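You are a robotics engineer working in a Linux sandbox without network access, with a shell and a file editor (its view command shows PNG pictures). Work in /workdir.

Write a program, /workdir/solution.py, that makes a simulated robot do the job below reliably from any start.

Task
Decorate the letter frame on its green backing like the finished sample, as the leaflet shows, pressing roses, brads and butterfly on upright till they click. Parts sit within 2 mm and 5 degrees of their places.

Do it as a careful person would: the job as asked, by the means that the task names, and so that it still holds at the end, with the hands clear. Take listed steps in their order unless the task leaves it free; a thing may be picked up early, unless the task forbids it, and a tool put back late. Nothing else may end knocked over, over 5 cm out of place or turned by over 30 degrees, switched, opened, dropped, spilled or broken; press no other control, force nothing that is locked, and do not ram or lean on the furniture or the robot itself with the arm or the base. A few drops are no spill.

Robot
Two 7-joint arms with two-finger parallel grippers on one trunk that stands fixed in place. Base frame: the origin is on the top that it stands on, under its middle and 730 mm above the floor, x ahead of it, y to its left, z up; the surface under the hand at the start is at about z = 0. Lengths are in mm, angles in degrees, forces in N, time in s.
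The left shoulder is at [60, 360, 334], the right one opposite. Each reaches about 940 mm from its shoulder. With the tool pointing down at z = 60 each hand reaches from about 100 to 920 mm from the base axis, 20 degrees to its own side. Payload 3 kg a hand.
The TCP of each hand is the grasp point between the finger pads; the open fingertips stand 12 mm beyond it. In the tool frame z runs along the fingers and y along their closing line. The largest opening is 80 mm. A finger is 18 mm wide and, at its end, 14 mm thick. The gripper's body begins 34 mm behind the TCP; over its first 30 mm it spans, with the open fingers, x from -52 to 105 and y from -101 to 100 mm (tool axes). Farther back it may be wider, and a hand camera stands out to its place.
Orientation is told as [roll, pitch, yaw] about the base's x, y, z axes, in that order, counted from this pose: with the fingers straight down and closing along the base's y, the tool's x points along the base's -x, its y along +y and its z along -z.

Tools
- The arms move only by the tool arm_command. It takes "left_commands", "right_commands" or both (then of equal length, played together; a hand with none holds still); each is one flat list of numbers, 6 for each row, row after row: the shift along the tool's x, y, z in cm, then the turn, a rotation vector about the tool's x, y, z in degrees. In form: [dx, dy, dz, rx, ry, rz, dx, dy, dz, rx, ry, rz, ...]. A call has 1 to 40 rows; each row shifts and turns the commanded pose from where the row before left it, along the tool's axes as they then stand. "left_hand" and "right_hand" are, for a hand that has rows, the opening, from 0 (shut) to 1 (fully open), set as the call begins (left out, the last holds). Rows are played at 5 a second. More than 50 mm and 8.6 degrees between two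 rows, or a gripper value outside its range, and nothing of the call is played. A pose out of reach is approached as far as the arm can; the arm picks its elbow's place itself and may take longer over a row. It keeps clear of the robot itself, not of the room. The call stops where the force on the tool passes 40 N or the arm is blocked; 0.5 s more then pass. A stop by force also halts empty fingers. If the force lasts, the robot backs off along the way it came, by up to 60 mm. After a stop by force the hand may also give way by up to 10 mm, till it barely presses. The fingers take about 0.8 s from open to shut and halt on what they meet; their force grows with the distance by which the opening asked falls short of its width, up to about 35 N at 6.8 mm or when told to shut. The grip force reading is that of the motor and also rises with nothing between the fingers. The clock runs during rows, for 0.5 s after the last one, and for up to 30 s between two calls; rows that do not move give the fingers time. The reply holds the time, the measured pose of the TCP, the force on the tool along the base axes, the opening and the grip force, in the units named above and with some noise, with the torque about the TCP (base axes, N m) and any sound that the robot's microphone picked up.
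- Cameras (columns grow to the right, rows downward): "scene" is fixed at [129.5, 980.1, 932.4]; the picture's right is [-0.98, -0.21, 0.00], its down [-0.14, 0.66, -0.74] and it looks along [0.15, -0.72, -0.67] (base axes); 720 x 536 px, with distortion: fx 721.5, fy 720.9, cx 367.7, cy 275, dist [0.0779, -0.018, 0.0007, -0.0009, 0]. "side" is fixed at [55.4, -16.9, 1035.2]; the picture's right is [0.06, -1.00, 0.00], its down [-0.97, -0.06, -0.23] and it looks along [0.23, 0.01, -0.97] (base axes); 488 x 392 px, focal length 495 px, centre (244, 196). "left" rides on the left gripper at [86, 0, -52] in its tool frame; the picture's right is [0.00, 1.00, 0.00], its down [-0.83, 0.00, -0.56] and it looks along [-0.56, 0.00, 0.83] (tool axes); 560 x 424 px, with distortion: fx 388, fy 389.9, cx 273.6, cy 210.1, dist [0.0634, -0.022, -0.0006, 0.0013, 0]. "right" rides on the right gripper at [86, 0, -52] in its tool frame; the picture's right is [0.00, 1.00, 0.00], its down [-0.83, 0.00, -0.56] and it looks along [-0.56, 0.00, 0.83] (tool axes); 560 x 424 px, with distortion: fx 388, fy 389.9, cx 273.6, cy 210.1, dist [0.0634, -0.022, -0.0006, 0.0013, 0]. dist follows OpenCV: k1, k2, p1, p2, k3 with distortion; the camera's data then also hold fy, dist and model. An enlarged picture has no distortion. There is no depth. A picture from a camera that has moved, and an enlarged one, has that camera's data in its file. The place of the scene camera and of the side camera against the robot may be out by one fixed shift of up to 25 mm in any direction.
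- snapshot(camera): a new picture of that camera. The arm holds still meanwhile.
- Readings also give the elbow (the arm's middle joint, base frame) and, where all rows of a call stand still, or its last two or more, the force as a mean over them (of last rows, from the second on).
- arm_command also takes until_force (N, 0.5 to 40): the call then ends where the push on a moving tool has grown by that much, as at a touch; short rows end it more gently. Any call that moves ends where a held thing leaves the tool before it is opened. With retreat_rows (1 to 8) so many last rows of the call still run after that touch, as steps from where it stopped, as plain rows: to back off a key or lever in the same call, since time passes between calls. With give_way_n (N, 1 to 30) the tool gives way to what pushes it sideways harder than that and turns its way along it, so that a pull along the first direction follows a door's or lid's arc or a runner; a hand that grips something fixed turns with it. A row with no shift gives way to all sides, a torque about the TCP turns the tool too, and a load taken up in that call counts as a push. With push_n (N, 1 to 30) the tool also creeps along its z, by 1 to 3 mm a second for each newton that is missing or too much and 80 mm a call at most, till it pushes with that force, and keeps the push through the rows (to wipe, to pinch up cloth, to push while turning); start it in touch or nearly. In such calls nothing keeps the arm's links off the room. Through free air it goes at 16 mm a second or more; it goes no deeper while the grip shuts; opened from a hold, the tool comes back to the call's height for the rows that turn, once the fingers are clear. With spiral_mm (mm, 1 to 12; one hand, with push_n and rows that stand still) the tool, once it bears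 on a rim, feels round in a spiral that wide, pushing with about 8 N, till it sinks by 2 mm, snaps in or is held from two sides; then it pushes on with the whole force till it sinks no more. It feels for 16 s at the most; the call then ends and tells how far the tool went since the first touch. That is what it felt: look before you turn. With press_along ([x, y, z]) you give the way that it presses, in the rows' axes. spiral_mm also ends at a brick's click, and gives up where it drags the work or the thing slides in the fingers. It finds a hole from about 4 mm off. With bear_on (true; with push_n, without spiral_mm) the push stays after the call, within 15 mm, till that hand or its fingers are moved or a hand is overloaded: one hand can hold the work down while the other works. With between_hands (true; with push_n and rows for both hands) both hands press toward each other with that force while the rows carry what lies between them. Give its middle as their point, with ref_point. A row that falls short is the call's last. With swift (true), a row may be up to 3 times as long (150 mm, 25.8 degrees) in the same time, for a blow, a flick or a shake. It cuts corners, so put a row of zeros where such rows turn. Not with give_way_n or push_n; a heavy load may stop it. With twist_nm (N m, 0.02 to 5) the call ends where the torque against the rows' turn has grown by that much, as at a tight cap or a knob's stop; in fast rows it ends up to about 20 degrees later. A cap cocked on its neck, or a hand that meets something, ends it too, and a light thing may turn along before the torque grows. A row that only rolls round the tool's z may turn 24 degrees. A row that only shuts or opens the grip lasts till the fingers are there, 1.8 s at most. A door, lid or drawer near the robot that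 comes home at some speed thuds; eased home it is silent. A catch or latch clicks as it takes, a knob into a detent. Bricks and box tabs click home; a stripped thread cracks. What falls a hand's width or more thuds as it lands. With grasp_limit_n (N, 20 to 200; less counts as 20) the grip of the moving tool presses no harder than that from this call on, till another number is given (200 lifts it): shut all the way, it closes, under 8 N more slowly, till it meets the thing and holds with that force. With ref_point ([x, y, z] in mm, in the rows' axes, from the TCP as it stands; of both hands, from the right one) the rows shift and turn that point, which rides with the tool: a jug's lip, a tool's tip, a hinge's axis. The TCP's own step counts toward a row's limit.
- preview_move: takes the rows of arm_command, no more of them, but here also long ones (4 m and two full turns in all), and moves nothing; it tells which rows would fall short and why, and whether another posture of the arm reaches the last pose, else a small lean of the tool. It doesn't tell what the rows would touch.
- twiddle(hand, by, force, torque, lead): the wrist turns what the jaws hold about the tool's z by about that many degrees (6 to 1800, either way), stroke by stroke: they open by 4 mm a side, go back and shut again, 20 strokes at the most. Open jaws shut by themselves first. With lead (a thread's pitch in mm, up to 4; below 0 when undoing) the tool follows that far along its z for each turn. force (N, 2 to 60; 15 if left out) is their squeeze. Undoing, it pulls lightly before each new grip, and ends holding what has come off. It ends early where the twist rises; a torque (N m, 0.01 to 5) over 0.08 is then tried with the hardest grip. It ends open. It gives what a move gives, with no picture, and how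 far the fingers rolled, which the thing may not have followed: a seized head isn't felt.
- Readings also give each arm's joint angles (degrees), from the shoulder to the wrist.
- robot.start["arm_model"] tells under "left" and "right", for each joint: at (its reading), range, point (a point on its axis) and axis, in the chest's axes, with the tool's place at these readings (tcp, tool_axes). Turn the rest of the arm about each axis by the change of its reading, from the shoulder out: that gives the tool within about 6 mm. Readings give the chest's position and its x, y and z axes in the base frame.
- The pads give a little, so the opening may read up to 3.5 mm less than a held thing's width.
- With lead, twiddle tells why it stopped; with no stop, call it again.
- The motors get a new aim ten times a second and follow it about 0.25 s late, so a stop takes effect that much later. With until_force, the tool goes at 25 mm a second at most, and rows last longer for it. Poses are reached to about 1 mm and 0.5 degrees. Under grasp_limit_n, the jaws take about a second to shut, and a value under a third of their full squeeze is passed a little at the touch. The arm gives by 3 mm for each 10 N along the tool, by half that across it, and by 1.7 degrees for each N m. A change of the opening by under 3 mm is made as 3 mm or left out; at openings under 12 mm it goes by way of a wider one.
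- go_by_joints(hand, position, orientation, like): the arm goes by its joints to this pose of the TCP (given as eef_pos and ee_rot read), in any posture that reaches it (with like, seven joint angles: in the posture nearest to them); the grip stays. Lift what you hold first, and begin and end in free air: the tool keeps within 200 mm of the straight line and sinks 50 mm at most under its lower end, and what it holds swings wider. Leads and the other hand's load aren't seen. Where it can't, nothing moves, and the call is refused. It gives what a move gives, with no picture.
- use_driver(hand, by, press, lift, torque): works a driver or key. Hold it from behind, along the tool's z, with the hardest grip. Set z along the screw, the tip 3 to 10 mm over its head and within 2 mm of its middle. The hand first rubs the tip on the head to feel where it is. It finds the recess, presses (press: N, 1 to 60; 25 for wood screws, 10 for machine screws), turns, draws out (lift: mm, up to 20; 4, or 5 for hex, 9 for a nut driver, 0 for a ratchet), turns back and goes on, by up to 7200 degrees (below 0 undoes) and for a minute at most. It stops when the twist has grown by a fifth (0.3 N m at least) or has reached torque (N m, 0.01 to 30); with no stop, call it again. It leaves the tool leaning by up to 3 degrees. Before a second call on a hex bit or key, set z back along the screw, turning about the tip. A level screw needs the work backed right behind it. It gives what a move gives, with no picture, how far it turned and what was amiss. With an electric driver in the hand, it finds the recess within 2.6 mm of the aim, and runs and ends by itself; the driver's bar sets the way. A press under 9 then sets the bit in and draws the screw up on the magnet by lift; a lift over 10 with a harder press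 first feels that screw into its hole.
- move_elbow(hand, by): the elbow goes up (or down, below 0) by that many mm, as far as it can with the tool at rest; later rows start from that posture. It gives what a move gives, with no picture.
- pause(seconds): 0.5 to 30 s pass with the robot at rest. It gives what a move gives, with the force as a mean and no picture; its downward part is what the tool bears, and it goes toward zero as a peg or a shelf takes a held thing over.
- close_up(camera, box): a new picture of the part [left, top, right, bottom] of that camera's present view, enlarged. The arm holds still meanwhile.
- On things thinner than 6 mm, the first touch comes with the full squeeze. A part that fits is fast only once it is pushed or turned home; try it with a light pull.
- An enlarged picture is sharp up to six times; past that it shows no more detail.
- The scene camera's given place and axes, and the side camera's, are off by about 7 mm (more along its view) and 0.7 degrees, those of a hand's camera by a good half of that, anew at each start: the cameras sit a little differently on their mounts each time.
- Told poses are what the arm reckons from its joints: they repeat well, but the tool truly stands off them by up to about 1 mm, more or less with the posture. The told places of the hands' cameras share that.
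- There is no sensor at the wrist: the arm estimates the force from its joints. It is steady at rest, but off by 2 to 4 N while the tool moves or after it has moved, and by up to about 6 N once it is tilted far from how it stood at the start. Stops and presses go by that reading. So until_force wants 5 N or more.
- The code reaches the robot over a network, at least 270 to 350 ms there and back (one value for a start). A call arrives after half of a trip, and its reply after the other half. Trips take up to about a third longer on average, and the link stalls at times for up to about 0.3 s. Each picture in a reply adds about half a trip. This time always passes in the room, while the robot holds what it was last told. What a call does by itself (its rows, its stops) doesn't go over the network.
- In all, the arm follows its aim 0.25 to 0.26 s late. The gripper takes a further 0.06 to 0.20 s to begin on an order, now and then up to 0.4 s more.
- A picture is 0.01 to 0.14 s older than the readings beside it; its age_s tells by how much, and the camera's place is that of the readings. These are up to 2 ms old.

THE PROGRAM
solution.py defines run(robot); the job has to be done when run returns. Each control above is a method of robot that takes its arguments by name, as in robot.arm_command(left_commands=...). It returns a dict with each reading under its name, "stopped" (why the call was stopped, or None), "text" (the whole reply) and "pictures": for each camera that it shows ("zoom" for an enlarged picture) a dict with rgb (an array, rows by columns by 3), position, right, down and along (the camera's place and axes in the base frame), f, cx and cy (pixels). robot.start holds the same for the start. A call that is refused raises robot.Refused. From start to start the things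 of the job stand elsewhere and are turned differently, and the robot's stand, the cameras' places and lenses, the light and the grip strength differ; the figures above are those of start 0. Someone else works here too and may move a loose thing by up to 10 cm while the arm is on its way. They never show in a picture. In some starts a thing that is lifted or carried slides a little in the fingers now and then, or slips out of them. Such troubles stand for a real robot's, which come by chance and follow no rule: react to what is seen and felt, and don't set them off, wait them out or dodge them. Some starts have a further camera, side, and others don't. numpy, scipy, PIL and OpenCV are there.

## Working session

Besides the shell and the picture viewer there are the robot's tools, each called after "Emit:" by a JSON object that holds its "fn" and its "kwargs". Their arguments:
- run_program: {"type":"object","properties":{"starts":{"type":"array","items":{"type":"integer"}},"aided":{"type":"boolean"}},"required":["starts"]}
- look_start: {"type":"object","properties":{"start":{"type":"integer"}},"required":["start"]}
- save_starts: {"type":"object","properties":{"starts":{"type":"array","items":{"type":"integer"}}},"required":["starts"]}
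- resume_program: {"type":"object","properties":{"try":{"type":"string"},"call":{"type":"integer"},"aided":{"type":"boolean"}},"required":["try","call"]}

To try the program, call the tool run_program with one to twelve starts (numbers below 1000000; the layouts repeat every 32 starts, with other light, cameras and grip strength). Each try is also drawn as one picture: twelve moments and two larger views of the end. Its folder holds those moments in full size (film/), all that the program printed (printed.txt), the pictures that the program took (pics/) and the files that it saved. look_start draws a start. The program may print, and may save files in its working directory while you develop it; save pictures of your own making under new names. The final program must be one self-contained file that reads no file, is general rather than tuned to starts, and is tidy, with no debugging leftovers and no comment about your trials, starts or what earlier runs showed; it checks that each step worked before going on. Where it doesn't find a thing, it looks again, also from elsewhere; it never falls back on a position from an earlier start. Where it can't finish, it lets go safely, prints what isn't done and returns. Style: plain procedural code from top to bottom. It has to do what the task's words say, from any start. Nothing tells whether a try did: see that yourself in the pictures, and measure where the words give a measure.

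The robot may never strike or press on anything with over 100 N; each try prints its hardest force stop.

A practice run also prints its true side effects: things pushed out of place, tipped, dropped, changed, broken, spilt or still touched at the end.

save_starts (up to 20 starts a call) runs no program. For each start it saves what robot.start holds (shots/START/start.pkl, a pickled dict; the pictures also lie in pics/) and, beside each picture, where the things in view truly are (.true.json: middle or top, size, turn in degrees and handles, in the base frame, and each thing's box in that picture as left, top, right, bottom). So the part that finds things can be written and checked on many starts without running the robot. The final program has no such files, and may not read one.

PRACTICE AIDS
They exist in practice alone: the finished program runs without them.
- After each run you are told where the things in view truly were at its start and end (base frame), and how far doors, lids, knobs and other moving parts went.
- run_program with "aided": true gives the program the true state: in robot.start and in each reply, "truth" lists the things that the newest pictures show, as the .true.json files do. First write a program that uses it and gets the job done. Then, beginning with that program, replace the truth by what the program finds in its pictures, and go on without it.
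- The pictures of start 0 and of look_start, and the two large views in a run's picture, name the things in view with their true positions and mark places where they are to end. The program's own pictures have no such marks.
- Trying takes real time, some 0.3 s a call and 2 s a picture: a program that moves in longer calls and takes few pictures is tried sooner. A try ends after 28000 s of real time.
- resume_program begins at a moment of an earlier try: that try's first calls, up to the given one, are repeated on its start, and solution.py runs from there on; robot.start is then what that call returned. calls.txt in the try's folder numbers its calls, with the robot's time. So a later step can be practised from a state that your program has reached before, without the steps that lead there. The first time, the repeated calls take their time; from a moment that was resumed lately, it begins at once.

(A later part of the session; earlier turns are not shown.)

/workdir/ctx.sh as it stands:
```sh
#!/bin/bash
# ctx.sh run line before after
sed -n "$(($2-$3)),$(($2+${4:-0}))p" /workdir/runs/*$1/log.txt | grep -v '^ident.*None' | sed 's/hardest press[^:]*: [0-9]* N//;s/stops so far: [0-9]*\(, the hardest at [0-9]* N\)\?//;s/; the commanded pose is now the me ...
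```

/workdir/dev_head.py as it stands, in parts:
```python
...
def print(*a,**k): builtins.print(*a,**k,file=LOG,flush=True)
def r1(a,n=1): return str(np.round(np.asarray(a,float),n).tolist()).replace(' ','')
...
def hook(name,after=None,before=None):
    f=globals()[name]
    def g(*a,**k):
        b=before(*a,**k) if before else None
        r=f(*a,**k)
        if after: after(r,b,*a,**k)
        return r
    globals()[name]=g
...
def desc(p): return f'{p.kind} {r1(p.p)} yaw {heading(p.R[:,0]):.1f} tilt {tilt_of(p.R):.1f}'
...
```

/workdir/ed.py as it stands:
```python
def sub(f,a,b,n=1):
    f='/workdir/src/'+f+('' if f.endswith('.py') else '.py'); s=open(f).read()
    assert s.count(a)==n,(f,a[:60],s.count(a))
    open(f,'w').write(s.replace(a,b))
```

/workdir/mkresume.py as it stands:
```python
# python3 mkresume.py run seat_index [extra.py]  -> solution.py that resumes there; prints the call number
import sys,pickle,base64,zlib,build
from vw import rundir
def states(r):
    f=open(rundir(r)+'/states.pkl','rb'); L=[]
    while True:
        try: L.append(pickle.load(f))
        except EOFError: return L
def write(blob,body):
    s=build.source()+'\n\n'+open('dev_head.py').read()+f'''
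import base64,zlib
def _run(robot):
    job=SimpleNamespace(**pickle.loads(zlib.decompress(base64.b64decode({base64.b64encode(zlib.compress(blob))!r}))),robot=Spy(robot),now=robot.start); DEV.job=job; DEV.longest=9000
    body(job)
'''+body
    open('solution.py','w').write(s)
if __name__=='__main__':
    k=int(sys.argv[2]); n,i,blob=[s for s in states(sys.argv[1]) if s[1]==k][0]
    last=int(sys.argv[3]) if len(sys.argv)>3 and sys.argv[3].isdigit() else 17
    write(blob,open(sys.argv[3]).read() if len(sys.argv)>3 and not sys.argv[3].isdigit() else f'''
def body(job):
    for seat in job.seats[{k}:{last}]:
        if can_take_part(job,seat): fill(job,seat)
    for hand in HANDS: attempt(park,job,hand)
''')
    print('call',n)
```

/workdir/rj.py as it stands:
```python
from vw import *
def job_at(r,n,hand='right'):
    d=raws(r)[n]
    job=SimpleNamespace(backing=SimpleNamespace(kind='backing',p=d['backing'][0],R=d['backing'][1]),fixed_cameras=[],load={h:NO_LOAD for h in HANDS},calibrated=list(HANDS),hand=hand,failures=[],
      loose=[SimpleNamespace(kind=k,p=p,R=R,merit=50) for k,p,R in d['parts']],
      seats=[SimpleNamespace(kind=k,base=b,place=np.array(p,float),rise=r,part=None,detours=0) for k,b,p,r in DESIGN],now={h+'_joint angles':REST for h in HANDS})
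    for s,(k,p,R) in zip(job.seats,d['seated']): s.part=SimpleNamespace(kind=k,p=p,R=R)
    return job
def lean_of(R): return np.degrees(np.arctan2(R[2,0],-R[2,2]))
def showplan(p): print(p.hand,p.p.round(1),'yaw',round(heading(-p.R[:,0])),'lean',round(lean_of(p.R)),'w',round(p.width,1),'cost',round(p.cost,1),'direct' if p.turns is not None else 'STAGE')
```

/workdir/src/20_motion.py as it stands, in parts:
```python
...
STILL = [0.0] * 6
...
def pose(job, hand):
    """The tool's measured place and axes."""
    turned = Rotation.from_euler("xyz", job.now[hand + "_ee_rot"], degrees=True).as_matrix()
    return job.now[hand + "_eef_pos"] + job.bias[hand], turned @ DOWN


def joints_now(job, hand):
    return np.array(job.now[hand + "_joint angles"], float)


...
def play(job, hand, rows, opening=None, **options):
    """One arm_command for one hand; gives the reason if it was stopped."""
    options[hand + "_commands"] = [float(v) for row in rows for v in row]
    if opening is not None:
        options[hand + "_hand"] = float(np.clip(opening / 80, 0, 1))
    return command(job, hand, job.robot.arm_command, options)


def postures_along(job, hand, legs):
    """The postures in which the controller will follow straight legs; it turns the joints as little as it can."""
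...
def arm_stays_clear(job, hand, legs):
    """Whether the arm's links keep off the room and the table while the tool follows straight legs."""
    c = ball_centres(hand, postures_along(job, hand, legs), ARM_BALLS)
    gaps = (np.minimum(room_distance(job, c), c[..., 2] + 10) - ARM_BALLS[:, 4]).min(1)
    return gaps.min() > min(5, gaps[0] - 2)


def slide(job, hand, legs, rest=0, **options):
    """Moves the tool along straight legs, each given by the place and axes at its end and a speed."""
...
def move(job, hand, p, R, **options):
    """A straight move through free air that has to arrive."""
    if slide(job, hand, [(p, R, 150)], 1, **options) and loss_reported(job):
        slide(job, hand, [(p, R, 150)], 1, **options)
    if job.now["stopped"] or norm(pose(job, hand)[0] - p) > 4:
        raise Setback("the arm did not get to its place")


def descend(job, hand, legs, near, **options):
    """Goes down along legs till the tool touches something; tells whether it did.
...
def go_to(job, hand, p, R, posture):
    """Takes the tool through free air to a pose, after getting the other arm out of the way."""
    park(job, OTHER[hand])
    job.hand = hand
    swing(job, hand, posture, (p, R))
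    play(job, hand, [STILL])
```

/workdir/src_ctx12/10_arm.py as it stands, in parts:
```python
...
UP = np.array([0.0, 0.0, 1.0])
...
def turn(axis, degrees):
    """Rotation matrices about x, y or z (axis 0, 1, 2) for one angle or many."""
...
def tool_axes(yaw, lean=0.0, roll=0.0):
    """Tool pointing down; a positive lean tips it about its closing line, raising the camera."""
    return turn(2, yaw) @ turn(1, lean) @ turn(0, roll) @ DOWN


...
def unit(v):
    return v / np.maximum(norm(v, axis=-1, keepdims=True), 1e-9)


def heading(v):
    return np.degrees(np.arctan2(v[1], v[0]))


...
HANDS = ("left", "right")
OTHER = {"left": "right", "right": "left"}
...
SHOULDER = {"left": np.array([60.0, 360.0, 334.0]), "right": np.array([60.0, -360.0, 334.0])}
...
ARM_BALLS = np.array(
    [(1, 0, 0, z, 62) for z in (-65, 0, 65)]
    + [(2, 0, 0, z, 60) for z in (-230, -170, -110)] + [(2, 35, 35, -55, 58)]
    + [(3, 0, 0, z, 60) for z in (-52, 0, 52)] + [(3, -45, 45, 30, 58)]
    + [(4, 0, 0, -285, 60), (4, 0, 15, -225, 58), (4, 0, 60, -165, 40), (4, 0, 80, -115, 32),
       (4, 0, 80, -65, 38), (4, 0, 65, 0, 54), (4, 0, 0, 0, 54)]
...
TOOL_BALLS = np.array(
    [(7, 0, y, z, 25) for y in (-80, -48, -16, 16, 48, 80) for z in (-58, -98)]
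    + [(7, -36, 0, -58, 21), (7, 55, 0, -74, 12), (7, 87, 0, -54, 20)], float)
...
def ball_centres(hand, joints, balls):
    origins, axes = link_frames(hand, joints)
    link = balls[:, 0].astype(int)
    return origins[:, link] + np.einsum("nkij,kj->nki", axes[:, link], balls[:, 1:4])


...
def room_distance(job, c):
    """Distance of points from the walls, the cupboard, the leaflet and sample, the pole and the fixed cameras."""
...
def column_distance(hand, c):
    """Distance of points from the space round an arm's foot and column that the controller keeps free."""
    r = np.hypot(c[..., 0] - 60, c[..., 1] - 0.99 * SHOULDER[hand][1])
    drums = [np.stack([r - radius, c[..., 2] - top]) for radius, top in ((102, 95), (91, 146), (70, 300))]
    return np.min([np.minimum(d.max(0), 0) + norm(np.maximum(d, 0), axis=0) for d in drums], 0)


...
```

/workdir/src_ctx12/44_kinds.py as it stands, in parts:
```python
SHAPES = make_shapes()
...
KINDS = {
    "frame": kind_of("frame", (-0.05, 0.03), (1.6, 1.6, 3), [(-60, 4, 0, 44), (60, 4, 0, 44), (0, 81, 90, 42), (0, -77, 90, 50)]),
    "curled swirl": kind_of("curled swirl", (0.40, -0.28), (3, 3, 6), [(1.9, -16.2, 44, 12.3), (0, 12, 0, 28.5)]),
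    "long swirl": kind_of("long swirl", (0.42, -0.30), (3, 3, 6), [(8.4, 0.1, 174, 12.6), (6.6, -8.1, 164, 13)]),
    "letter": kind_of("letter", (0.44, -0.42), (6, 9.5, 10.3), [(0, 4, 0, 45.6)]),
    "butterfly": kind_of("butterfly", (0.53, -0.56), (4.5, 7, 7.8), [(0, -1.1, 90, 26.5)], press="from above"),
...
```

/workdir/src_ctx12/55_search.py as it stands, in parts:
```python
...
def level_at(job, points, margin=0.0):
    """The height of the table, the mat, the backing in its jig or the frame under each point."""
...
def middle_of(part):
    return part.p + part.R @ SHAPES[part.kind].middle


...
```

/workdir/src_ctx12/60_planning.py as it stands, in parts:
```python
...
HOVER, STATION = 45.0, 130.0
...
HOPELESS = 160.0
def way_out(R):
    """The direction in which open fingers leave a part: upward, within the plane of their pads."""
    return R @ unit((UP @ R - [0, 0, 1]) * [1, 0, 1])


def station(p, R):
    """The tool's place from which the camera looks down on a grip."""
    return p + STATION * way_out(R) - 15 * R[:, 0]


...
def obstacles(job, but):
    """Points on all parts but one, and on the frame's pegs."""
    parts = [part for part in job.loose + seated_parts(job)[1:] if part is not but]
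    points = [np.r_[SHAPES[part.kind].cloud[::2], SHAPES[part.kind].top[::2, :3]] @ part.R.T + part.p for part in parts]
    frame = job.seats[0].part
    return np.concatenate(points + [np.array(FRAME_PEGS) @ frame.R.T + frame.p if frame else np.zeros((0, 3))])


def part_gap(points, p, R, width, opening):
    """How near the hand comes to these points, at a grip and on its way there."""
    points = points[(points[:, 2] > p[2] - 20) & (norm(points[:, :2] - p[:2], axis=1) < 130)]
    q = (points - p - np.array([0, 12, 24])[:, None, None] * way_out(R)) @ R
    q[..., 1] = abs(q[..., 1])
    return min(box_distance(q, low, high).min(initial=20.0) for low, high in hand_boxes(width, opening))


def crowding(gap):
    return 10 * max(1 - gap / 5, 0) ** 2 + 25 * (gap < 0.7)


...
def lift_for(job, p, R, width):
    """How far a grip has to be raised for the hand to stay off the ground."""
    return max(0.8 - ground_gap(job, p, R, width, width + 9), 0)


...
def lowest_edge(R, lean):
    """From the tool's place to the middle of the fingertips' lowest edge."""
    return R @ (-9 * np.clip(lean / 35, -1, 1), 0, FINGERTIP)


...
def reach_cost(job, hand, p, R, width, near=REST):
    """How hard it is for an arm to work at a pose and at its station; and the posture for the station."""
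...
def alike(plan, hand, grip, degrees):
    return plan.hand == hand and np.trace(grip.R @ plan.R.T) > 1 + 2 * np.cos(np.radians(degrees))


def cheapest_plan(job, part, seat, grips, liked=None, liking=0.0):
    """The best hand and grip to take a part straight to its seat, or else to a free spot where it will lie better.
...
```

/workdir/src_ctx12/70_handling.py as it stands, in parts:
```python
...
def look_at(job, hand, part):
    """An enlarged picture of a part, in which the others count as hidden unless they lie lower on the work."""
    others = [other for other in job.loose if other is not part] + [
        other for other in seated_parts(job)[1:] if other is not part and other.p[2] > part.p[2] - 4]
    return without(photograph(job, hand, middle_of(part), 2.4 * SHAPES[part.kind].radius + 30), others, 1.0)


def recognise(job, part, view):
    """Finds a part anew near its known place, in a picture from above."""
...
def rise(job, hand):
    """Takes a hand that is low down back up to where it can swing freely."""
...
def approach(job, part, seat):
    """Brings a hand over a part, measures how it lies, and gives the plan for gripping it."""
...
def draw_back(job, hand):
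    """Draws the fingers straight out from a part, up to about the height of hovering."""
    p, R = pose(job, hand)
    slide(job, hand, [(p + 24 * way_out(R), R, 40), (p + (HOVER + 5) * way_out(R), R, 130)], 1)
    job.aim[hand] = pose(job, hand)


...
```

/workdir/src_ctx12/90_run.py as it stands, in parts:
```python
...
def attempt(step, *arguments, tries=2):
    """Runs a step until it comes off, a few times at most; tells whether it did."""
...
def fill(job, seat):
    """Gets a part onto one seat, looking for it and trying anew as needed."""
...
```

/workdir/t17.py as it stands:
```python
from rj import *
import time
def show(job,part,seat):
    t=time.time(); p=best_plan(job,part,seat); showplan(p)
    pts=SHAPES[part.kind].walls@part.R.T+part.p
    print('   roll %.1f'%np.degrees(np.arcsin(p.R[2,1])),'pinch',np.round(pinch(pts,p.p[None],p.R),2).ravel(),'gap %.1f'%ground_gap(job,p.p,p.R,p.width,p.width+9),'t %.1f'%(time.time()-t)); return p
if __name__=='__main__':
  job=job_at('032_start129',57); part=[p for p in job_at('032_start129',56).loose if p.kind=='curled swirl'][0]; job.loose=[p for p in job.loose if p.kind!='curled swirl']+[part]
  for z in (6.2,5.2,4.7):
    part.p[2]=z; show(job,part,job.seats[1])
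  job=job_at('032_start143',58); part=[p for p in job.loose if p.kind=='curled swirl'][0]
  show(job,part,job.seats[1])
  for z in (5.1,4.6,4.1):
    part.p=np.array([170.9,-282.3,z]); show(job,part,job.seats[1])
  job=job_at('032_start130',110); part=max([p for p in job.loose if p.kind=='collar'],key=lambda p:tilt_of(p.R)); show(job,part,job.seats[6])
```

```bash
cd /workdir && cat > e13b.py <<'E'
from ed import sub
# other arm
sub('10_arm','''def clearance(job, hand, joints,''','''def ball_gaps(a, a_radius, b, b_radius):
    """The least gap between two sets of balls, in each posture."""
    squared = (a * a).sum(2)[:, :, None] + (b * b).sum(2)[:, None] - 2 * a @ b.transpose(0, 2, 1)
    return (np.sqrt(np.maximum(squared, 0)) - a_radius[:, None] - b_radius).min((1, 2))


def other_arm_gaps(hand, centres, radius, other):
    """The gap from an arm's balls to the berth that is kept round the other arm; it is widest at the shoulder."""
    balls = np.r_[ARM_BALLS, TOOL_BALLS]
    return ball_gaps(centres, radius, ball_centres(OTHER[hand], other, balls), balls[:, 4] + np.where(balls[:, 0] <= 2, 62, 30))


def clearance(job, hand, joints,''')
sub('10_arm','''    gaps = [(fixed - radius).min(1)]
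    far = np.r_[ARM_BALLS, TOOL_BALLS]
    wrist, inner = (link >= 6) | (link == 4) & (balls[:, 3] > -100), link <= 2
    for a, ra, b, rb in [(c[:, wrist], radius[wrist], c[:, inner], radius[inner]),
                         (c, radius + 30, ball_centres(OTHER[hand], other, far), far[:, 4])]:
        squared = (a * a).sum(2)[:, :, None] + (b * b).sum(2)[:, None] - 2 * a @ b.transpose(0, 2, 1)
        gaps.append((np.sqrt(np.maximum(squared, 0)) - ra[:, None] - rb).min((1, 2)))
    return np.minimum.reduce(gaps)
''','''    wrist, inner = (link >= 6) | (link == 4) & (balls[:, 3] > -100), link <= 2
    return np.minimum.reduce([(fixed - radius).min(1), other_arm_gaps(hand, c, radius, other),
                              ball_gaps(c[:, wrist], radius[wrist], c[:, inner], radius[inner])])
''')
sub('20_motion','''    """Whether the arm's links keep off the room and the table while the tool follows straight legs."""
    c = ball_centres(hand, postures_along(job, hand, legs), ARM_BALLS)
    gaps = (np.minimum(room_distance(job, c), c[..., 2] + 10) - ARM_BALLS[:, 4]).min(1)
''','''    """Whether the arm's links keep off the room, the table and the other arm while the tool follows straight legs."""
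    c, radius = ball_centres(hand, postures_along(job, hand, legs), ARM_BALLS), ARM_BALLS[:, 4]
    gaps = np.minimum((np.minimum(room_distance(job, c), c[..., 2] + 10) - radius).min(1),
                      other_arm_gaps(hand, c, radius, joints_now(job, OTHER[hand])) + 20)
''')
sub('70_handling','''    """Whether the hand can go straight on to a plan's grip from where it stands for an earlier one."""
    legs = [(plan.p + height * way_out(plan.R), plan.R, 25) for height in (HOVER, 0)]
    return alike(earlier, plan.hand, plan, 25) and arm_stays_clear(job, plan.hand, legs)
''','''    """Whether the hand can go straight on to a plan's grip from where it stands for an earlier one."""
    legs = [(plan.p + height * way_out(plan.R), plan.R, 25) for height in (HOVER, 0)]
    leads = alike(earlier, plan.hand, plan, 25) and arm_stays_clear(job, plan.hand, legs)
    if not leads and alike(earlier, plan.hand, plan, 25):
        job.failures.append(plan)
    return leads
''')
sub('60_planning','''def free_spots(job, part):''','''def hemmed_in(job, part, seat):
    """Whether a part lies so near an arm's foot that no grip on it is to be trusted."""
    if part.kind == "frame" or min(column_distance(hand, middle_of(part)) for hand in HANDS) > 46:
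        return False
    failures = sum(norm(failed.p - part.p) < 50 for failed in job.failures)
    kinds, limit = ([usual_grips], 110) if KINDS[part.kind].waist else ([usual_grips, grips_by_form], 38)
    return failures > seat.drags + 1 or all(cheapest_plan(job, part, seat, grips(job, part)).cost > limit for grips in kinds)


def drag_for(job, part):
    """The shift that takes a part farthest from the arms' feet, without pulling it against the mat's edge or other parts."""
    points, others = SHAPES[part.kind].cloud @ part.R.T + part.p, obstacles(job, part)

    def gain(shift):
        caught = level_at(job, points + shift) > np.maximum(level_at(job, points), points[:, 2] + 1)
        gap = norm(others[:, None, :2] - (points[::3] + shift)[:, :2], axis=2).min(initial=4.0)
        return min(column_distance(hand, middle_of(part) + shift) for hand in HANDS) - 30 * caught.any() + 2 * gap

    return max((length * job.backing.R @ turn(2, angle)[:, 0] for length in (20, 30) for angle in range(0, 360, 15)), key=gain)


def crown_of(part):
    """A point on top of a part, near its middle, for the fingertips to bear on."""
    shape = SHAPES[part.kind]
    top = shape.cloud[shape.cloud[:, 2] > 2 * shape.middle[2] - 1, :2]
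    spot = middle_of(part) + part.R[:, :2] @ top[norm(top - top[norm(top, axis=1).argmin()], axis=1) < 14].mean(0)
    points = shape.walls @ part.R.T + part.p
    return np.r_[spot[:2], points[norm(points[:, :2] - spot[:2], axis=1) < 10, 2].max()]


def way_to_drag(job, part):
    """The hand, the tool's axes, its place from the part's crown and the posture for dragging a part by a shift."""
    crown, shift, points, ways = crown_of(part), drag_for(job, part), obstacles(job, part), []
    outward = unit(min((crown - shoulder for shoulder in SHOULDER.values()), key=norm) * [1, 1, 0])
    for hand, yaw, lean, out in product(job.calibrated, range(-30, 31, 15), (45, 49, 52, 54), (0, 5)):
        R = tool_axes(heading(outward) + yaw, lean)
        p = crown + out * outward - lowest_edge(R, lean)
        cost, posture = reach_cost(job, hand, p, R, 0)
        cost += reach_cost(job, hand, p + shift, R, 0)[0] + 3 * out + 10 * lift_for(job, p - 3 * UP, R, 0)
        cost += sum(crowding(part_gap(points, place - 2 * UP, R, 0, 0)) for place in (p, p + shift))
        ways.append(SimpleNamespace(hand=hand, R=R, offset=p - crown, posture=posture, cost=cost))
    return min(ways, key=cost_of)


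def free_spots(job, part):''')
sub('70_handling','''def follow_hand(job):''','''def drag_clear(job, part):
    """Bears lightly on a part with the shut fingertips and draws it away from an arm's foot."""
    way = way_to_drag(job, part)
    if way.cost > HOPELESS:
        return
    hand, R = way.hand, way.R
    go_to(job, hand, station(crown_of(part) + way.offset, R), R, way.posture)
    recognise(job, part, look_at(job, hand, part))
    p, shift = crown_of(part) + way.offset, drag_for(job, part)
    move(job, hand, p + HOVER * way_out(R), R, opening=0)
    if descend(job, hand, [(p + 12 * UP, R, 25), (p - 4 * UP, R, 8)], 12):
        p = pose(job, hand)[0] - 1.3 * UP
        slide(job, hand, [(p, R, 10), (p + shift, R, 15)], until_force=18)
        part.p = part.p + (pose(job, hand)[0] - p) * [1, 1, 0]
    draw_back(job, hand)
    play(job, hand, [STILL] * 3, 50)
    rise(job, hand)


def follow_hand(job):''')
sub('90_run','''    plan = approach(job, part, seat)
''','''    if seat.drags < 3 and hemmed_in(job, part, seat):
        seat.drags += 1
        drag_clear(job, part)
    plan = approach(job, part, seat)
''')
sub('90_run','part=None, detours=0, flaw=None)','part=None, detours=0, drags=0, flaw=None)')
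E
python3 e13b.py; sed -i 's/detours=0)/detours=0,drags=0)/' rj.py t7.py
cat >> dev_head.py <<'E'
hook('way_to_drag',lambda r,b,job,part:print('drag',desc(part),r.hand,r1(crown_of(part)),r1(r.offset),'yaw',round(heading(-r.R[:,0])),'lean',round(np.degrees(np.arctan2(r.R[2,0],-r.R[2,2]))),'cost',round(r.cost,1),'shift',r1(drag_for(job,part))))
E
cat > t27.py <<'E'
from t17 import *
for r,n,k in (('033_start143',61,'curled swirl'),('033_start143',66,'curled swirl'),('033_start143',70,'curled swirl'),('032_start129',56,'curled swirl')):
    job=job_at(r,n); part=[p for p in job.loose if p.kind==k][0]
    t=time.time(); h=hemmed_in(job,part,job.seats[1]); t1=time.time()-t; w=way_to_drag(job,part)
    print(desc(part),h,w.hand,crown_of(part).round(1),w.offset.round(1),round(heading(-w.R[:,0])),round(lean_of(w.R)),round(w.cost,1),drag_for(job,part).round(1),round(t1,1),round(time.time()-t-t1,1))
E
OMP_NUM_THREADS=1 python3 t27.py
```

```text
Traceback (most recent call last):
  File "/workdir/t27.py", line 4, in <module>
    t=time.time(); h=hemmed_in(job,part,job.seats[1]); t1=time.time()-t; w=way_to_drag(job,part)
                     ~~~~~~~~~^^^^^^^^^^^^^^^^^^^^^^^
  File "sol", line 1628, in hemmed_in
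  File "sol", line 1628, in <genexpr>
  File "sol", line 1581, in cheapest_plan
  File "sol", line 1544, in seat_pose
AttributeError: 'NoneType' object has no attribute 'p'
```

```bash
cd /workdir && sed -i "s/143',61/143',62/" t27.py && OMP_NUM_THREADS=1 python3 t27.py
```

```text
curled swirl [ 168.7 -280.4    0.6] yaw -172.3 tilt 21.5 True left [ 168.9 -281.3   14.7] [ 3.1  0.3 14.7] 6 49 3.4 [-0.1 30.   0. ] 5.7 2.4
curled swirl [ 170.6 -282.5    4.8] yaw -169.1 tilt 23.4 True right [ 170.6 -283.    19.5] [ 3.6  2.5 14.3] 35 54 1.8 [-0.1 30.   0. ] 15.9 2.5
curled swirl [ 159.7 -285.7    6.2] yaw -144.2 tilt 21.2 True left [ 160.  -286.1   20.7] [ 3.9  0.4 14.5] 6 52 5.2 [14.9 26.   0. ] 24.3 2.3
curled swirl [ 164.5 -424.1    6.2] yaw -160.5 tilt 25.1 False right [ 164.4 -424.7   21.2] [ 3.8 -2.3 14.3] -32 54 3.9 [  7.9 -28.9   0. ] 9.9 2.0
```

```bash
cd /workdir && python3 - <<'E'
from ed import sub
sub('60_planning',"points[:, 2] + 1)","points[:, 2] - 2)")
sub('70_handling',"(p - 4 * UP, R, 8)], 12)","(p - 8 * UP, R, 8)], 16)")
E
cat > body1.py <<'E'
def body(job):
    for s in job.seats: s.drags=0
    fill(job,job.seats[1])
    for hand in HANDS: attempt(park,job,hand)
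E
python3 mkresume.py 033_start143 1 body1.py
```

```text
call 159
```

Emit:
{"fn": "resume_program", "kwargs": {"try": "033_start143", "call": 159}}

```text
start 143: the program ran to its end; ended at 427 s after 56 calls; force stops 0; side effects: none; picture: runs/034_start143/film.png
truly, at the start (base frame, mm): crackled frame middle [408.0, 134.0, 17.0], turned -2.0 degrees; dotted letter middle [380.0, -358.0, 13.0], turned 78.0 degrees; curled swirl middle [166.0, -283.0, 8.0], turned -170.0 degrees; long swirl middle [389.0, -448.0, 11.0], turned -114.0 degrees; leaf collar middle [182.0, -201.0, 10.0], turned 180.0 degrees; leaf collar middle [288.0, -454.0, 10.0], turned 177.0 degrees; cream frame rose middle [343.0, -578.0, 12.0], turned 71.0 degrees; pink frame rose middle [237.0, -524.0, 16.0], turned -150.0 degrees; teal frame rose middle [155.0, -117.0, 9.0], turned 131.0 degrees; teal frame rose middle [250.0, -368.0, 15.0], turned -15.0 degrees; teal frame rose middle [156.0, -457.0, 9.0], turned 75.0 degrees; bronze butterfly middle [161.0, 149.0, 8.0], turned 60.0 degrees; brass letter brad middle [214.0, -252.0, 12.0], turned 11.0 degrees; steel letter brad middle [285.0, 169.0, 6.0], turned -13.0 degrees; steel letter brad middle [157.0, 71.0, 6.0], turned 71.0 degrees; pearl brad middle [483.0, -166.0, 14.0], turned 62.0 degrees
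truly, at the end (base frame, mm): crackled frame middle [350.0, -207.0, 29.0], turned -89.0 degrees; dotted letter middle [380.0, -358.0, 13.0], turned 78.0 degrees; curled swirl middle [425.0, -140.0, 28.0], turned -89.0 degrees; long swirl middle [389.0, -448.0, 11.0], turned -114.0 degrees; leaf collar middle [182.0, -201.0, 10.0], turned 180.0 degrees; leaf collar middle [288.0, -454.0, 10.0], turned 177.0 degrees; cream frame rose middle [343.0, -578.0, 12.0], turned 71.0 degrees; pink frame rose middle [237.0, -524.0, 16.0], turned -150.0 degrees; teal frame rose middle [155.0, -117.0, 9.0], turned 131.0 degrees; teal frame rose middle [250.0, -368.0, 15.0], turned -15.0 degrees; teal frame rose middle [156.0, -457.0, 9.0], turned 75.0 degrees; bronze butterfly middle [161.0, 149.0, 8.0], turned 60.0 degrees; brass letter brad middle [214.0, -252.0, 12.0], turned 11.0 degrees; steel letter brad middle [285.0, 169.0, 6.0], turned -13.0 degrees; steel letter brad middle [157.0, 71.0, 6.0], turned 71.0 degrees; pearl brad middle [483.0, -166.0, 14.0], turned 62.0 degrees
```

```bash
cd /workdir && W=190 ./ctx.sh 034_start143 100 99 0 | head -70
```

```text
drag curled swirl [168.7,-280.4,0.6] yaw -172.3 tilt 21.5 left [168.9,-281.3,14.7] [3.1,0.3,14.7] yaw 6 lean 49 cost 3.4 shift [-0.1,30,0]
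 [1] t296.1 go_ r [339.9,-359.5,607.9] [0,-0.1,-0.1] F[-0.6,0.8,-0.4] o49.6/0.1 [-0,-42,0,115,0,107,-0] 
 [2] t297.9 go_ l [419.6,122.8,502.6] [2.8,9.4,-2.9] F[-0.7,0.2,0] o79.9/0.0 [19,-17,11,110,5,96,26] 
 [3] t300.8 go_ l [234.8,-274.3,136.1] [0,49.3,5.7] F[0.1,0.5,0.4] o79.9/0.0 [40,49,30,87,25,69,57] 
 [4] t301.8 arm l [235.5,-274.1,136.3] [-0.1,49.3,5.6] F[0.3,0.6,0.3] o79.9/0.1 
ident 1 1 [167,-281,0] curled swirl [169.8,-282.6,1.2] yaw -171.8 tilt 21.0 m102 s0.79 o0.04
 [6] t304.9 arm l [191.3,-281.2,70.6] [-0.1,49.3,5.7] F[-0.8,0.2,0.5] o0.0/31.8 
 [7] t309.6 arm l [173.8,-283.7,29.4] [0,48.9,5.8] F[-1.3,0.2,1.7] o0.0/31.7 TOUCH
 [8] t312.6 arm l [173.9,-253.3,28] [-0.2,49.1,5.6] F[-1.6,-2.6,3.4] o0.0/31.3 
 [9] t314.6 arm l [194.2,-249.8,72.7] [0,49.1,5.7] F[0.3,0.1,0] o0.0/32.4 
 [10] t316.5 arm l [194.1,-249.8,72.8] [0,49.1,5.7] F[0.4,0.1,0] o50.3/0.1 
 [11] t318.1 arm l [237.1,-245.4,133.3] [0,49.1,5.7] F[0.2,0.9,0.1] o50.3/0.0 
plan curled swirl left [162.2,-251.8,19.5] yaw 26 lean 45 w 58.8 cost 44.7 STAGE
 [12] t324.8 go_ l [211.2,-214.7,128.5] [-6.1,44.7,25.8] F[-0.2,0.2,0.5] o50.3/0.0 [24,35,46,122,40,33,57] 
 [13] t325.9 arm l [210.9,-214.9,128.4] [-6,44.8,25.7] F[-0.2,0.3,1] o50.3/0.1 
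ident 2 1 [168,-253,0] curled swirl [171.7,-269.3,0.9] yaw -175.6 tilt 13.5 m64 s0.62 o0.05
plan curled swirl left [169.7,-283.3,20.5] yaw 45 lean 49 w 25.9 cost 42.6 STAGE
 [15] t339.2 arm l [179.4,-267.3,61.3] [-5.8,48.6,45.5] F[-0.4,0.2,1.8] o35.4/0.1 
measure [2, 3] curled swirl [172.7,-268.8,4] yaw -177.6 tilt 23.4 s0.84 moved [1,0.47,3.12] [7.4,-11.2,0.1]
plan curled swirl left [170.5,-281.4,20.6] yaw 41 lean 49 w 26.0 cost 33.4 STAGE
 [17] t349.9 arm l [170.4,-281.1,21.1] [-11.9,48.3,40.9] F[-0.9,-0.4,1] o35.4/0.0 
 [18] t353.1 arm l [170.5,-281,21] [-11.9,48.3,40.9] F[-1,-0.4,1] o24.5/21.8 
hold 4 curled swirl shift [0.09,-0.06,-0.42] turn [0.2,1.5,1.5] s0.87 at [-19,8.4,2.1] axis [0.879,0.184,-0.44]
 [20] t356.1 arm l [197.1,-230.6,134] [-11.9,48.3,40.9] F[0.5,-1.8,1.6] o24.5/22.3 
 [21] t357.1 arm l [196.7,-230.6,133.7] [-11.9,48.3,40.9] F[0.4,-1.7,1.9] o24.5/22.4 
hold 5 curled swirl shift [0.25,0.11,-0.11] turn [0.8,-0,0.3] s0.85 at [-18.7,8.5,2] axis [0.878,0.195,-0.437]
lay [219.1,-49.8,25] yaw 0 lean 52 tilt 16
 [23] t360.6 go_ l [285.4,-49.5,130.3] [-0.2,51.8,0] F[-1.2,0.5,1.2] o24.5/22.1 [24,28,25,120,27,74,33] 
 [24] t361.7 arm l [285.3,-50,130.2] [-0.3,51.8,0] F[-1,0.9,1.2] o24.5/21.6 
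 [25] t363.4 arm l [219.4,-49.8,69.9] [-0.2,52,0] F[-0.5,0.7,0.9] o24.5/21.9 
 [26] t366.6 arm l [219.5,-49.7,25.8] [-0.2,52.1,0] F[0.5,1.8,5.1] o24.5/22.2 
 [27] t368.7 arm l [219.7,-49.8,25.7] [-0.2,52,0] F[0,0.7,0.6] o30.6/0.0 
 [28] t370.9 arm l [241.2,-49.8,71.1] [-0.2,52,0] F[-0.2,1.2,0.3] o30.6/0.0 
 [29] t372.5 arm l [286.5,-49.5,132.5] [-0.2,52,0] F[-0.1,1,0.3] o30.6/0.1 
plan curled swirl left [237,-25,25.5] yaw -90 lean 14 w 12.3 cost 24.9 STAGE
 [30] t383.6 go_ l [208.7,-54.1,148.2] [12.3,13.9,-90.4] F[-0.8,-0.5,0] o30.6/0.0 [45,6,30,141,-26,47,3] 
 [31] t384.6 arm l [208.8,-54.1,148.2] [12.2,13.9,-90.2] F[-0.7,-0.5,0.1] o30.6/0.2 
ident 6 1 [228,-40,6] curled swirl [229.4,-40.8,6.3] yaw 131.7 tilt 0.5 m122 s0.92 o0.13
plan curled swirl left [240.3,-28.5,21.2] yaw -94 lean 0 w 12.3 cost -3.2 direct
 [33] t387.1 arm l [240.4,-28.3,65.9] [0.1,-0.5,-94.2] F[-1.3,0.3,0.9] o20.7/0.1 
measure [6, 7] curled swirl [229.7,-41.1,5.7] yaw 131.8 tilt 1.0 s0.88 moved [0.26,-0.23,-0.56] [-0.5,-0.4,0.1]
settle curled swirl [229.6,-40.8,5.9] yaw 131.9 tilt 0.0
plan curled swirl left [240.4,-28.6,20.9] yaw -94 lean 0 w 12.3 cost -12.5 direct
 [35] t391.2 arm l [240.7,-28.6,20.7] [0.2,0,-94.2] F[-2,-1,1] o20.7/0.0 
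 [36] t393.8 arm l [240.6,-28.6,20.7] [0.3,0,-94.2] F[-2.1,-1.1,1.1] o11.9/22.7 
hold 8 curled swirl shift [-0.01,0.07,-0.52] turn [-0,-0.1,-0.1] s0.74 at [-13,-9.9,14.3] axis [0.003,0.005,-1]
 [38] t396.8 arm l [239.2,-44,144.7] [0.2,0,-94.2] F[-0.1,-0.4,0.9] o11.9/23.4 
 [39] t399.3 go_ l [319.7,-102.6,162.8] [-2.4,1.3,-25.3] F[-1.3,0.4,0.3] o11.9/22.4 [38,13,22,131,-3,37,37] 
 [40] t401.8 go_ l [414.3,-132.6,166.2] [0.4,0.2,43.1] F[-0.5,0,0.8] o11.9/22.7 [49,22,6,114,-3,44,99] 
 [41] t402.9 arm l [414.4,-132.6,166.2] [0.4,0.2,43.6] F[-1.7,-0.6,0.3] o11.9/22.6 
base [9] frame [352.47,-202.11,14] -91.14 moved [4,2.92,-0.01] s0.37
 [43] t405.0 arm l [407.6,-140.2,81.6] [0.1,-0.1,42.6] F[-1.7,-0.6,1] o11.9/23.5 
base [9, 10] frame [355.29,-201.73,14.01] -89.38 moved [2.82,0.38,0.01] s0.51
hold 11 curled swirl shift [0.01,-0.08,-0.02] turn [0,-0.1,-0.1] s0.79 at [-13,-10,14.3] axis [0.005,0.006,-1]
goal [408.4,-137.9,36.3]
 [46] t409.1 arm l [408.7,-137.3,44.9] [0.2,0.2,44.1] F[0.3,0.7,1.2] o11.9/23.2 TOUCH
 [47] t411.1 arm l [408.7,-138.8,43] [0.1,0.2,44.1] F[-1.5,0.1,2.1] o11.9/23.0 TOUCH
 [48] t412.9 arm l [408.7,-137.4,41] [0.4,0.3,44.7] F[0,1,2.5] o11.9/22.8 TOUCH
 [49] t414.7 arm l [409,-139.2,37.6] [0.5,0.4,44.2] F[-0.4,0.6,2.2] o11.9/22.9 TOUCH
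 [50] t416.3 arm l [407.8,-138.9,37.9] [0.4,0.4,44.2] F[-1.2,1.1,1.2] o18.0/0.0 
 [51] t418.6 arm l [407.2,-138.6,88.6] [0.4,0.4,44.2] F[-0.5,-0.1,0.6] o18.0/0.1 
 [53] t420.6 arm l [418.2,-127.9,144.2] [0.4,0.4,44.2] F[-1.4,-0.5,1.3] o18.0/0.0 
measure [12, 13] curled swirl [424.8,-136.9,23.8] yaw -88.4 tilt 2.2 s0.89 moved [-0.29,0.31,0.57] [-0,2,1]
inspect curled swirl [425,-136.8,23.6] yaw -88.5 tilt 1.9 s0.88 [1,2.5,0.9] 
SEAT curled swirl [-65,70,8] t 420.6 real 537 cpu 43 call 54 OK [0,0,0] yaw 0.9 tilt 0.0 [0,0,0.9] s0.88 
 [55] t424.4 go_ l [497.8,118.6,318.4] [10.2,1.5,24.3] F[-1.7,0.5,0.4] o18.0/0.0 [32,-2,-2,121,-5,70,57] 
 [56] t426.7 go_ l [339.5,359.3,608.7] [0,0,0.2] F[-1.2,-1.2,-0.3] o18.0/0.1 [0,-42,0,115,0,107,0] 
--
```

```bash
cd /workdir && W=170 ./ctx.sh 033_start143 158 96 0 | grep -v "^ident"
```

```text
 [77] t147.0 go_ r [299,-276.4,339] [0.1,34.1,90] F[-0.2,-0.9,2.4] o79.9/0.0 [28,-44,10,157,-20,87,-51] 
 [78] t148.0 arm r [299.2,-276.8,339.2] [0.2,33.9,89.9] F[-0.5,-0.6,2.2] o79.9/0.1 
LOOSE 17 [('frame', '[408,135,7]', 0, 693), ('butterfly', '[164,149,6]', 5, 118), ('steel brad', '[158,71,0]', 1, 51), ('steel brad', '[286,170,0]', 2, 47), ('teal rose',
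plan frame right [348.3,141.2,20.4] yaw 88 lean 0 w 44 cost 1.1 direct
 [83] t158.4 go_ r [348.5,157.3,150.3] [0,0.4,87.9] F[1.2,1.6,0.6] o79.9/0.0 [34,25,28,117,-17,42,-16] 
 [84] t159.5 arm r [348.4,157.3,150.6] [0,0.3,87.9] F[1.5,1.3,0] o79.9/0.1 
plan frame right [348.9,139.6,19.1] yaw 87 lean -1 w 44 cost -6.7 direct
 [86] t162.1 arm r [348.8,139.9,64] [0.2,-0.6,87.4] F[-0.3,-0.7,-0.8] o53.0/0.0 
measure [46, 47] frame [408.9,133.1,4.2] yaw -3.0 tilt 0.4 s0.69 moved [0.29,0.38,-0.56] [-0.2,-0.4,-0.2]
plan frame right [349.1,140.2,19] yaw 87 lean 0 w 44 cost -12.3 direct
 [88] t166.3 arm r [348.3,140.9,18.7] [-0.3,-0.5,86.8] F[-0.9,-0.3,0.5] o53.0/0.0 
 [89] t169.2 arm r [348.4,140.7,18.7] [-0.3,-0.4,86.8] F[-1.7,-0.8,0.8] o43.9/24.9 
hold 48 frame shift [0.11,0.07,-0.59] turn [-0.5,0.1,0.1] s0.85 at [3.7,-59.9,14.1] axis [-0.002,-0.011,-1]
 [91] t172.2 arm r [348.4,154.8,144.9] [-0.1,-0.5,86.9] F[0.2,1,-1.1] o43.5/24.4 
 [92] t174.6 go_ r [369,-142.8,158] [-0.6,-0.4,-0.5] F[0.2,2.1,-1] o43.5/24.2 [42,-9,-7,160,-4,29,38] 
 [93] t175.7 arm r [369.1,-142.4,157.9] [-0.6,-0.4,-0.4] F[0.2,2.2,-1] o43.5/25.0 
base [49] backing [349.89,-204.95,14] -90.66 moved [-0.86,-0.39,-0] s0.74
 [95] t177.9 arm r [353.9,-144.1,72.8] [-0.6,-0.3,-0.5] F[0.1,0.4,-0.8] o43.5/24.6 
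base [49, 50] backing [349.77,-205.42,14.01] -90.38 moved [-0.13,-0.47,0.01] s0.67
hold 51 frame shift [0.04,0.01,0.14] turn [-0.1,0,0] s0.89 at [3.7,-59.8,14.2] axis [-0.002,-0.013,-1]
goal [353.2,-144.6,27.6]
 [98] t182.4 arm r [353.5,-144.2,34.6] [-1.1,-0.5,-0.5] F[0,0.8,-1.4] o43.5/23.8 TOUCH
 [99] t183.8 arm r [353.1,-144.7,33.9] [-0.8,-0.3,-0.6] F[-0.9,0.4,-1.1] o43.9/24.4 TOUCH
 [100] t185.0 arm r [354.1,-144.8,39.4] [-0.6,0.2,0] F[-0.6,0.2,-0.8] o43.9/24.8 
 [101] t187.2 arm r [354.3,-144.6,30.9] [-0.6,-0.1,0] F[-0.8,0.5,1.9] o43.9/24.6 TOUCH
 [102] t188.5 arm r [354.3,-144.5,30.9] [-0.3,0,0] F[-1.7,-0.4,2.8] o43.9/24.4 TOUCH
 [103] t190.1 arm r [352.5,-144.2,39.7] [-1.1,0.3,-0.5] F[-1.2,0.5,-2.5] o43.5/24.3 
 [104] t192.3 arm r [352.2,-144.7,32.2] [-1.4,0.4,-0.6] F[1,0.3,-0.4] o43.9/25.0 TOUCH
 [105] t193.9 arm r [352.1,-144.8,31.2] [-1.1,-0.2,-0.5] F[-0.2,0.3,-1.2] o43.9/25.0 TOUCH
 [106] t195.5 arm r [351.7,-144.8,30.7] [-0.8,-0.2,-0.5] F[-0.7,0.9,-0.3] o43.9/25.0 TOUCH
 [107] t196.9 arm r [354,-142.8,38.4] [-0.3,0.2,-0.4] F[-0.9,0.4,-2.3] o43.9/24.6 
 [108] t199.1 arm r [354.3,-143.4,30.2] [-0.4,0.2,-0.5] F[0.3,-1.1,0.9] o43.9/25.1 TOUCH
 [109] t200.3 arm r [354.3,-143.6,29.7] [-0.7,-0.2,-0.4] F[2.2,-2.2,4.2] o43.9/24.7 
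 [110] t202.4 arm r [354.2,-143.9,29.4] [-0.7,-0.3,-0.4] F[0.2,-0.1,-0.2] o49.6/0.0 
 [111] t204.6 arm r [353.3,-143.5,80] [-0.6,-0.3,-0.4] F[1,0,0.1] o49.6/0.2 
 [113] t206.7 arm r [368.1,-143.2,145.4] [-0.5,-0.3,-0.3] F[0.3,0.7,-0.1] o49.6/0.0 
measure [52, 53] frame [349.6,-204.7,17.7] yaw -91.1 tilt 2.3 s0.75 moved [-1.25,-0.38,1.62] [-0.1,2.4,-0.7]
inspect frame [348.9,-204.8,17.6] yaw -91.0 tilt 1.8 s0.74 [1,6.8,0.6] 
Setback: the frame does not sit on its pegs
 [115] t209.5 arm r [368.1,-143.2,145.2] [-0.5,-0.3,-0.3] F[0.3,0.7,-0.1] o57.8/0.0 
plan frame right [354.4,-144.8,31.1] yaw -1 lean 2 w 44 cost 1.1 direct
 [116] t211.1 go_ r [371.1,-144.4,160.5] [0.2,1.8,-1] F[0,0.5,0.2] o57.8/0.1 [31,-9,3,159,3,32,33] 
 [117] t212.1 arm r [371,-144.4,160.3] [0.1,1.8,-1] F[-0.1,0.6,0.3] o57.8/0.1 
plan frame right [353.8,-144.4,30.8] yaw -1 lean 1 w 44 cost -6.9 direct
 [119] t214.6 arm r [353.8,-143.3,75.4] [-0.1,1.4,-1.1] F[0.2,0,0.5] o52.7/0.1 
measure [54, 55] frame [349.4,-204.5,17.3] yaw -91.0 tilt 2.0 s0.76 moved [0.81,-0.15,-0.02] [0,0.7,-0.2]
plan frame right [354.9,-144.6,30.7] yaw -1 lean 2 w 44 cost -12.9 direct
 [121] t218.9 arm r [354.8,-143.5,30.7] [-0.1,1.8,-1.1] F[-0.3,1.4,1.1] o52.7/0.2 
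 [122] t221.8 arm r [354.7,-143.6,30.8] [0,1.9,-1.1] F[-0.4,0.9,1.5] o43.5/24.3 
hold 56 frame shift [-0,0.13,-0.87] turn [-0.1,0.5,0.5] s0.88 at [4.3,-59.9,12.6] axis [-0.011,-0.001,-1]
 [124] t224.7 arm r [371.3,-144.1,144.7] [0.2,1.9,-1.1] F[0.2,0,-1.1] o43.5/24.5 
 [125] t225.9 go_ r [368,-144.6,156.9] [-0.1,-0.7,-0.2] F[0.3,1.3,-1.2] o43.5/24.5 [25,-10,11,161,3,28,33] 
 [126] t227.0 arm r [367.8,-144.5,156.7] [-0.1,-0.6,-0.2] F[0.3,1.4,-1.2] o43.5/24.9 
base [57] backing [348.75,-204.15,14] -90.31 moved [-1.02,1.27,-0.01] s0.70
 [128] t229.1 arm r [351.7,-143.7,71.8] [0.1,-0.8,0.3] F[0.6,1.6,-0.7] o43.5/24.6 
base [57, 58] backing [348.47,-205.03,14.01] -89.85 moved [-0.27,-0.89,0.01] s0.57
hold 59 frame shift [-0.07,0.02,-0.06] turn [0.3,0.2,0] s0.85 at [4.3,-59.9,12.5] axis [-0.013,0.004,-1]
goal [351.3,-144.4,27]
 [131] t233.7 arm r [351.8,-143.6,31] [0.2,-1.1,0.8] F[0.6,0.1,1.5] o43.5/24.3 TOUCH
 [132] t235.2 arm r [352.5,-144.4,30.9] [0.4,-0.7,0.3] F[0.5,0,1] o43.5/24.2 TOUCH
 [133] t236.7 arm r [351.6,-143.9,38.7] [0.1,-0.6,0.5] F[0.2,0.8,-0.6] o43.5/24.6 
 [134] t238.8 arm r [351.8,-143.9,30.8] [0.1,-0.6,0.6] F[1.4,-0.2,1.3] o43.5/24.0 TOUCH
 [135] t240.3 arm r [351.9,-144,30.8] [0.1,-0.6,0.5] F[1.5,-0.6,-1] o43.5/24.0 TOUCH
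 [136] t241.7 arm r [351,-144.2,38.8] [0.6,-1.1,0.8] F[2.1,2.1,-1.6] o43.5/24.7 
 [137] t244.1 arm r [351,-144,30.4] [0.2,-1.2,1] F[0.1,1.3,1.4] o43.9/24.4 TOUCH
 [138] t245.7 arm r [351,-144,30.4] [0.4,-1,1] F[2.8,-0.1,1.2] o43.9/24.3 TOUCH
 [139] t247.3 arm r [350.6,-144,39.1] [0.1,-0.6,0.1] F[0.6,-0.1,-2] o43.9/24.8 
 [140] t249.3 arm r [351.8,-143.9,33.7] [0.1,-0.6,0.3] F[1.1,0.7,-1.7] o43.9/24.7 TOUCH
 [141] t251.0 arm r [351.6,-143.7,30.4] [0,-0.9,0.4] F[0.3,-1.1,-0.5] o43.9/24.3 TOUCH
 [142] t252.3 arm r [351.9,-143.7,30.4] [0.3,-0.6,0.3] F[-0.2,-1.1,-0.1] o43.9/24.9 TOUCH
 [143] t253.9 arm r [350.5,-144.3,38.7] [0.3,-1,0.7] F[2.6,1.7,-1.4] o43.9/24.5 
 [144] t256.3 arm r [351.5,-144.6,30.4] [0.1,-0.9,0.5] F[1.6,2.9,-1.2] o43.9/24.5 TOUCH
 [145] t257.9 arm r [351.4,-144.5,30.3] [0.2,-0.9,0.6] F[0.1,1.4,1.3] o43.9/23.7 TOUCH
 [146] t259.3 arm r [349.9,-143.7,38.8] [0.5,-0.6,1.1] F[2.8,-0.3,-1.3] o43.9/24.5 
 [147] t261.7 arm r [350.4,-143.5,30.4] [0.2,-0.3,1] F[-0.5,-0.5,5.8] o43.9/24.1 TOUCH
 [148] t263.2 arm r [350.8,-143.4,30.3] [0.1,-0.7,0.7] F[1.6,0.7,0.3] o43.9/23.7 TOUCH
 [149] t264.6 arm r [350.8,-145.2,38.3] [0.7,-1.2,0.3] F[2,3.5,-2.6] o43.9/24.6 
 [150] t266.9 arm r [351.8,-145.5,30.5] [0.3,-0.8,0.2] F[2.5,2.3,1.5] o43.5/24.4 TOUCH
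 [151] t268.6 arm r [351.8,-145.4,30] [0.3,-1,0.3] F[0.1,0.9,0.7] o43.5/24.3 TOUCH
 [152] t270.0 arm r [352.4,-145.7,37.8] [0.3,-0.4,0.6] F[-1.6,1.7,-1.4] o43.9/23.8 
 [153] t272.1 arm r [352.5,-145.3,30.3] [0.1,-0.3,0.7] F[-1.5,0.3,0.9] o43.9/24.2 TOUCH
 [154] t273.6 arm r [353.6,-146.3,26.5] [0.5,-0.8,0.4] F[-1.2,1.4,2.2] o43.9/23.9 
 [155] t275.2 arm r [353.8,-146.2,26.5] [0.5,-0.9,0.9] F[-0.3,0.1,1.4] o49.6/0.1 
 [156] t277.2 arm r [353.4,-148.4,76.7] [0.7,-1.1,0.9] F[-0.3,0.5,0.7] o49.6/0.1 
 [158] t279.4 arm r [367.3,-148.1,145.1] [0.8,-1.1,0.9] F[-1,-1.1,-0.5] o49.6/0.1 
measure [60, 61] frame [351.2,-205.6,13.5] yaw -90.5 tilt 0.0 s0.70 moved [0.7,1.23,0.23] [-0.3,-0,-0.4]
inspect frame [350.5,-205.6,13.4] yaw -90.3 tilt 0.5 s0.68 [2.1,1.6,0.5] 
SEAT frame [0,0,0] t 279.4 real 780 cpu 76 call 159 OK [0,0,0] yaw -0.5 tilt 0.0 [0,0,0.5] s0.68 
plan curled swirl right [163.8,-276.9,19.4] yaw 35 lean 49 w 57.8 cost 91.3 STAGE
--
```

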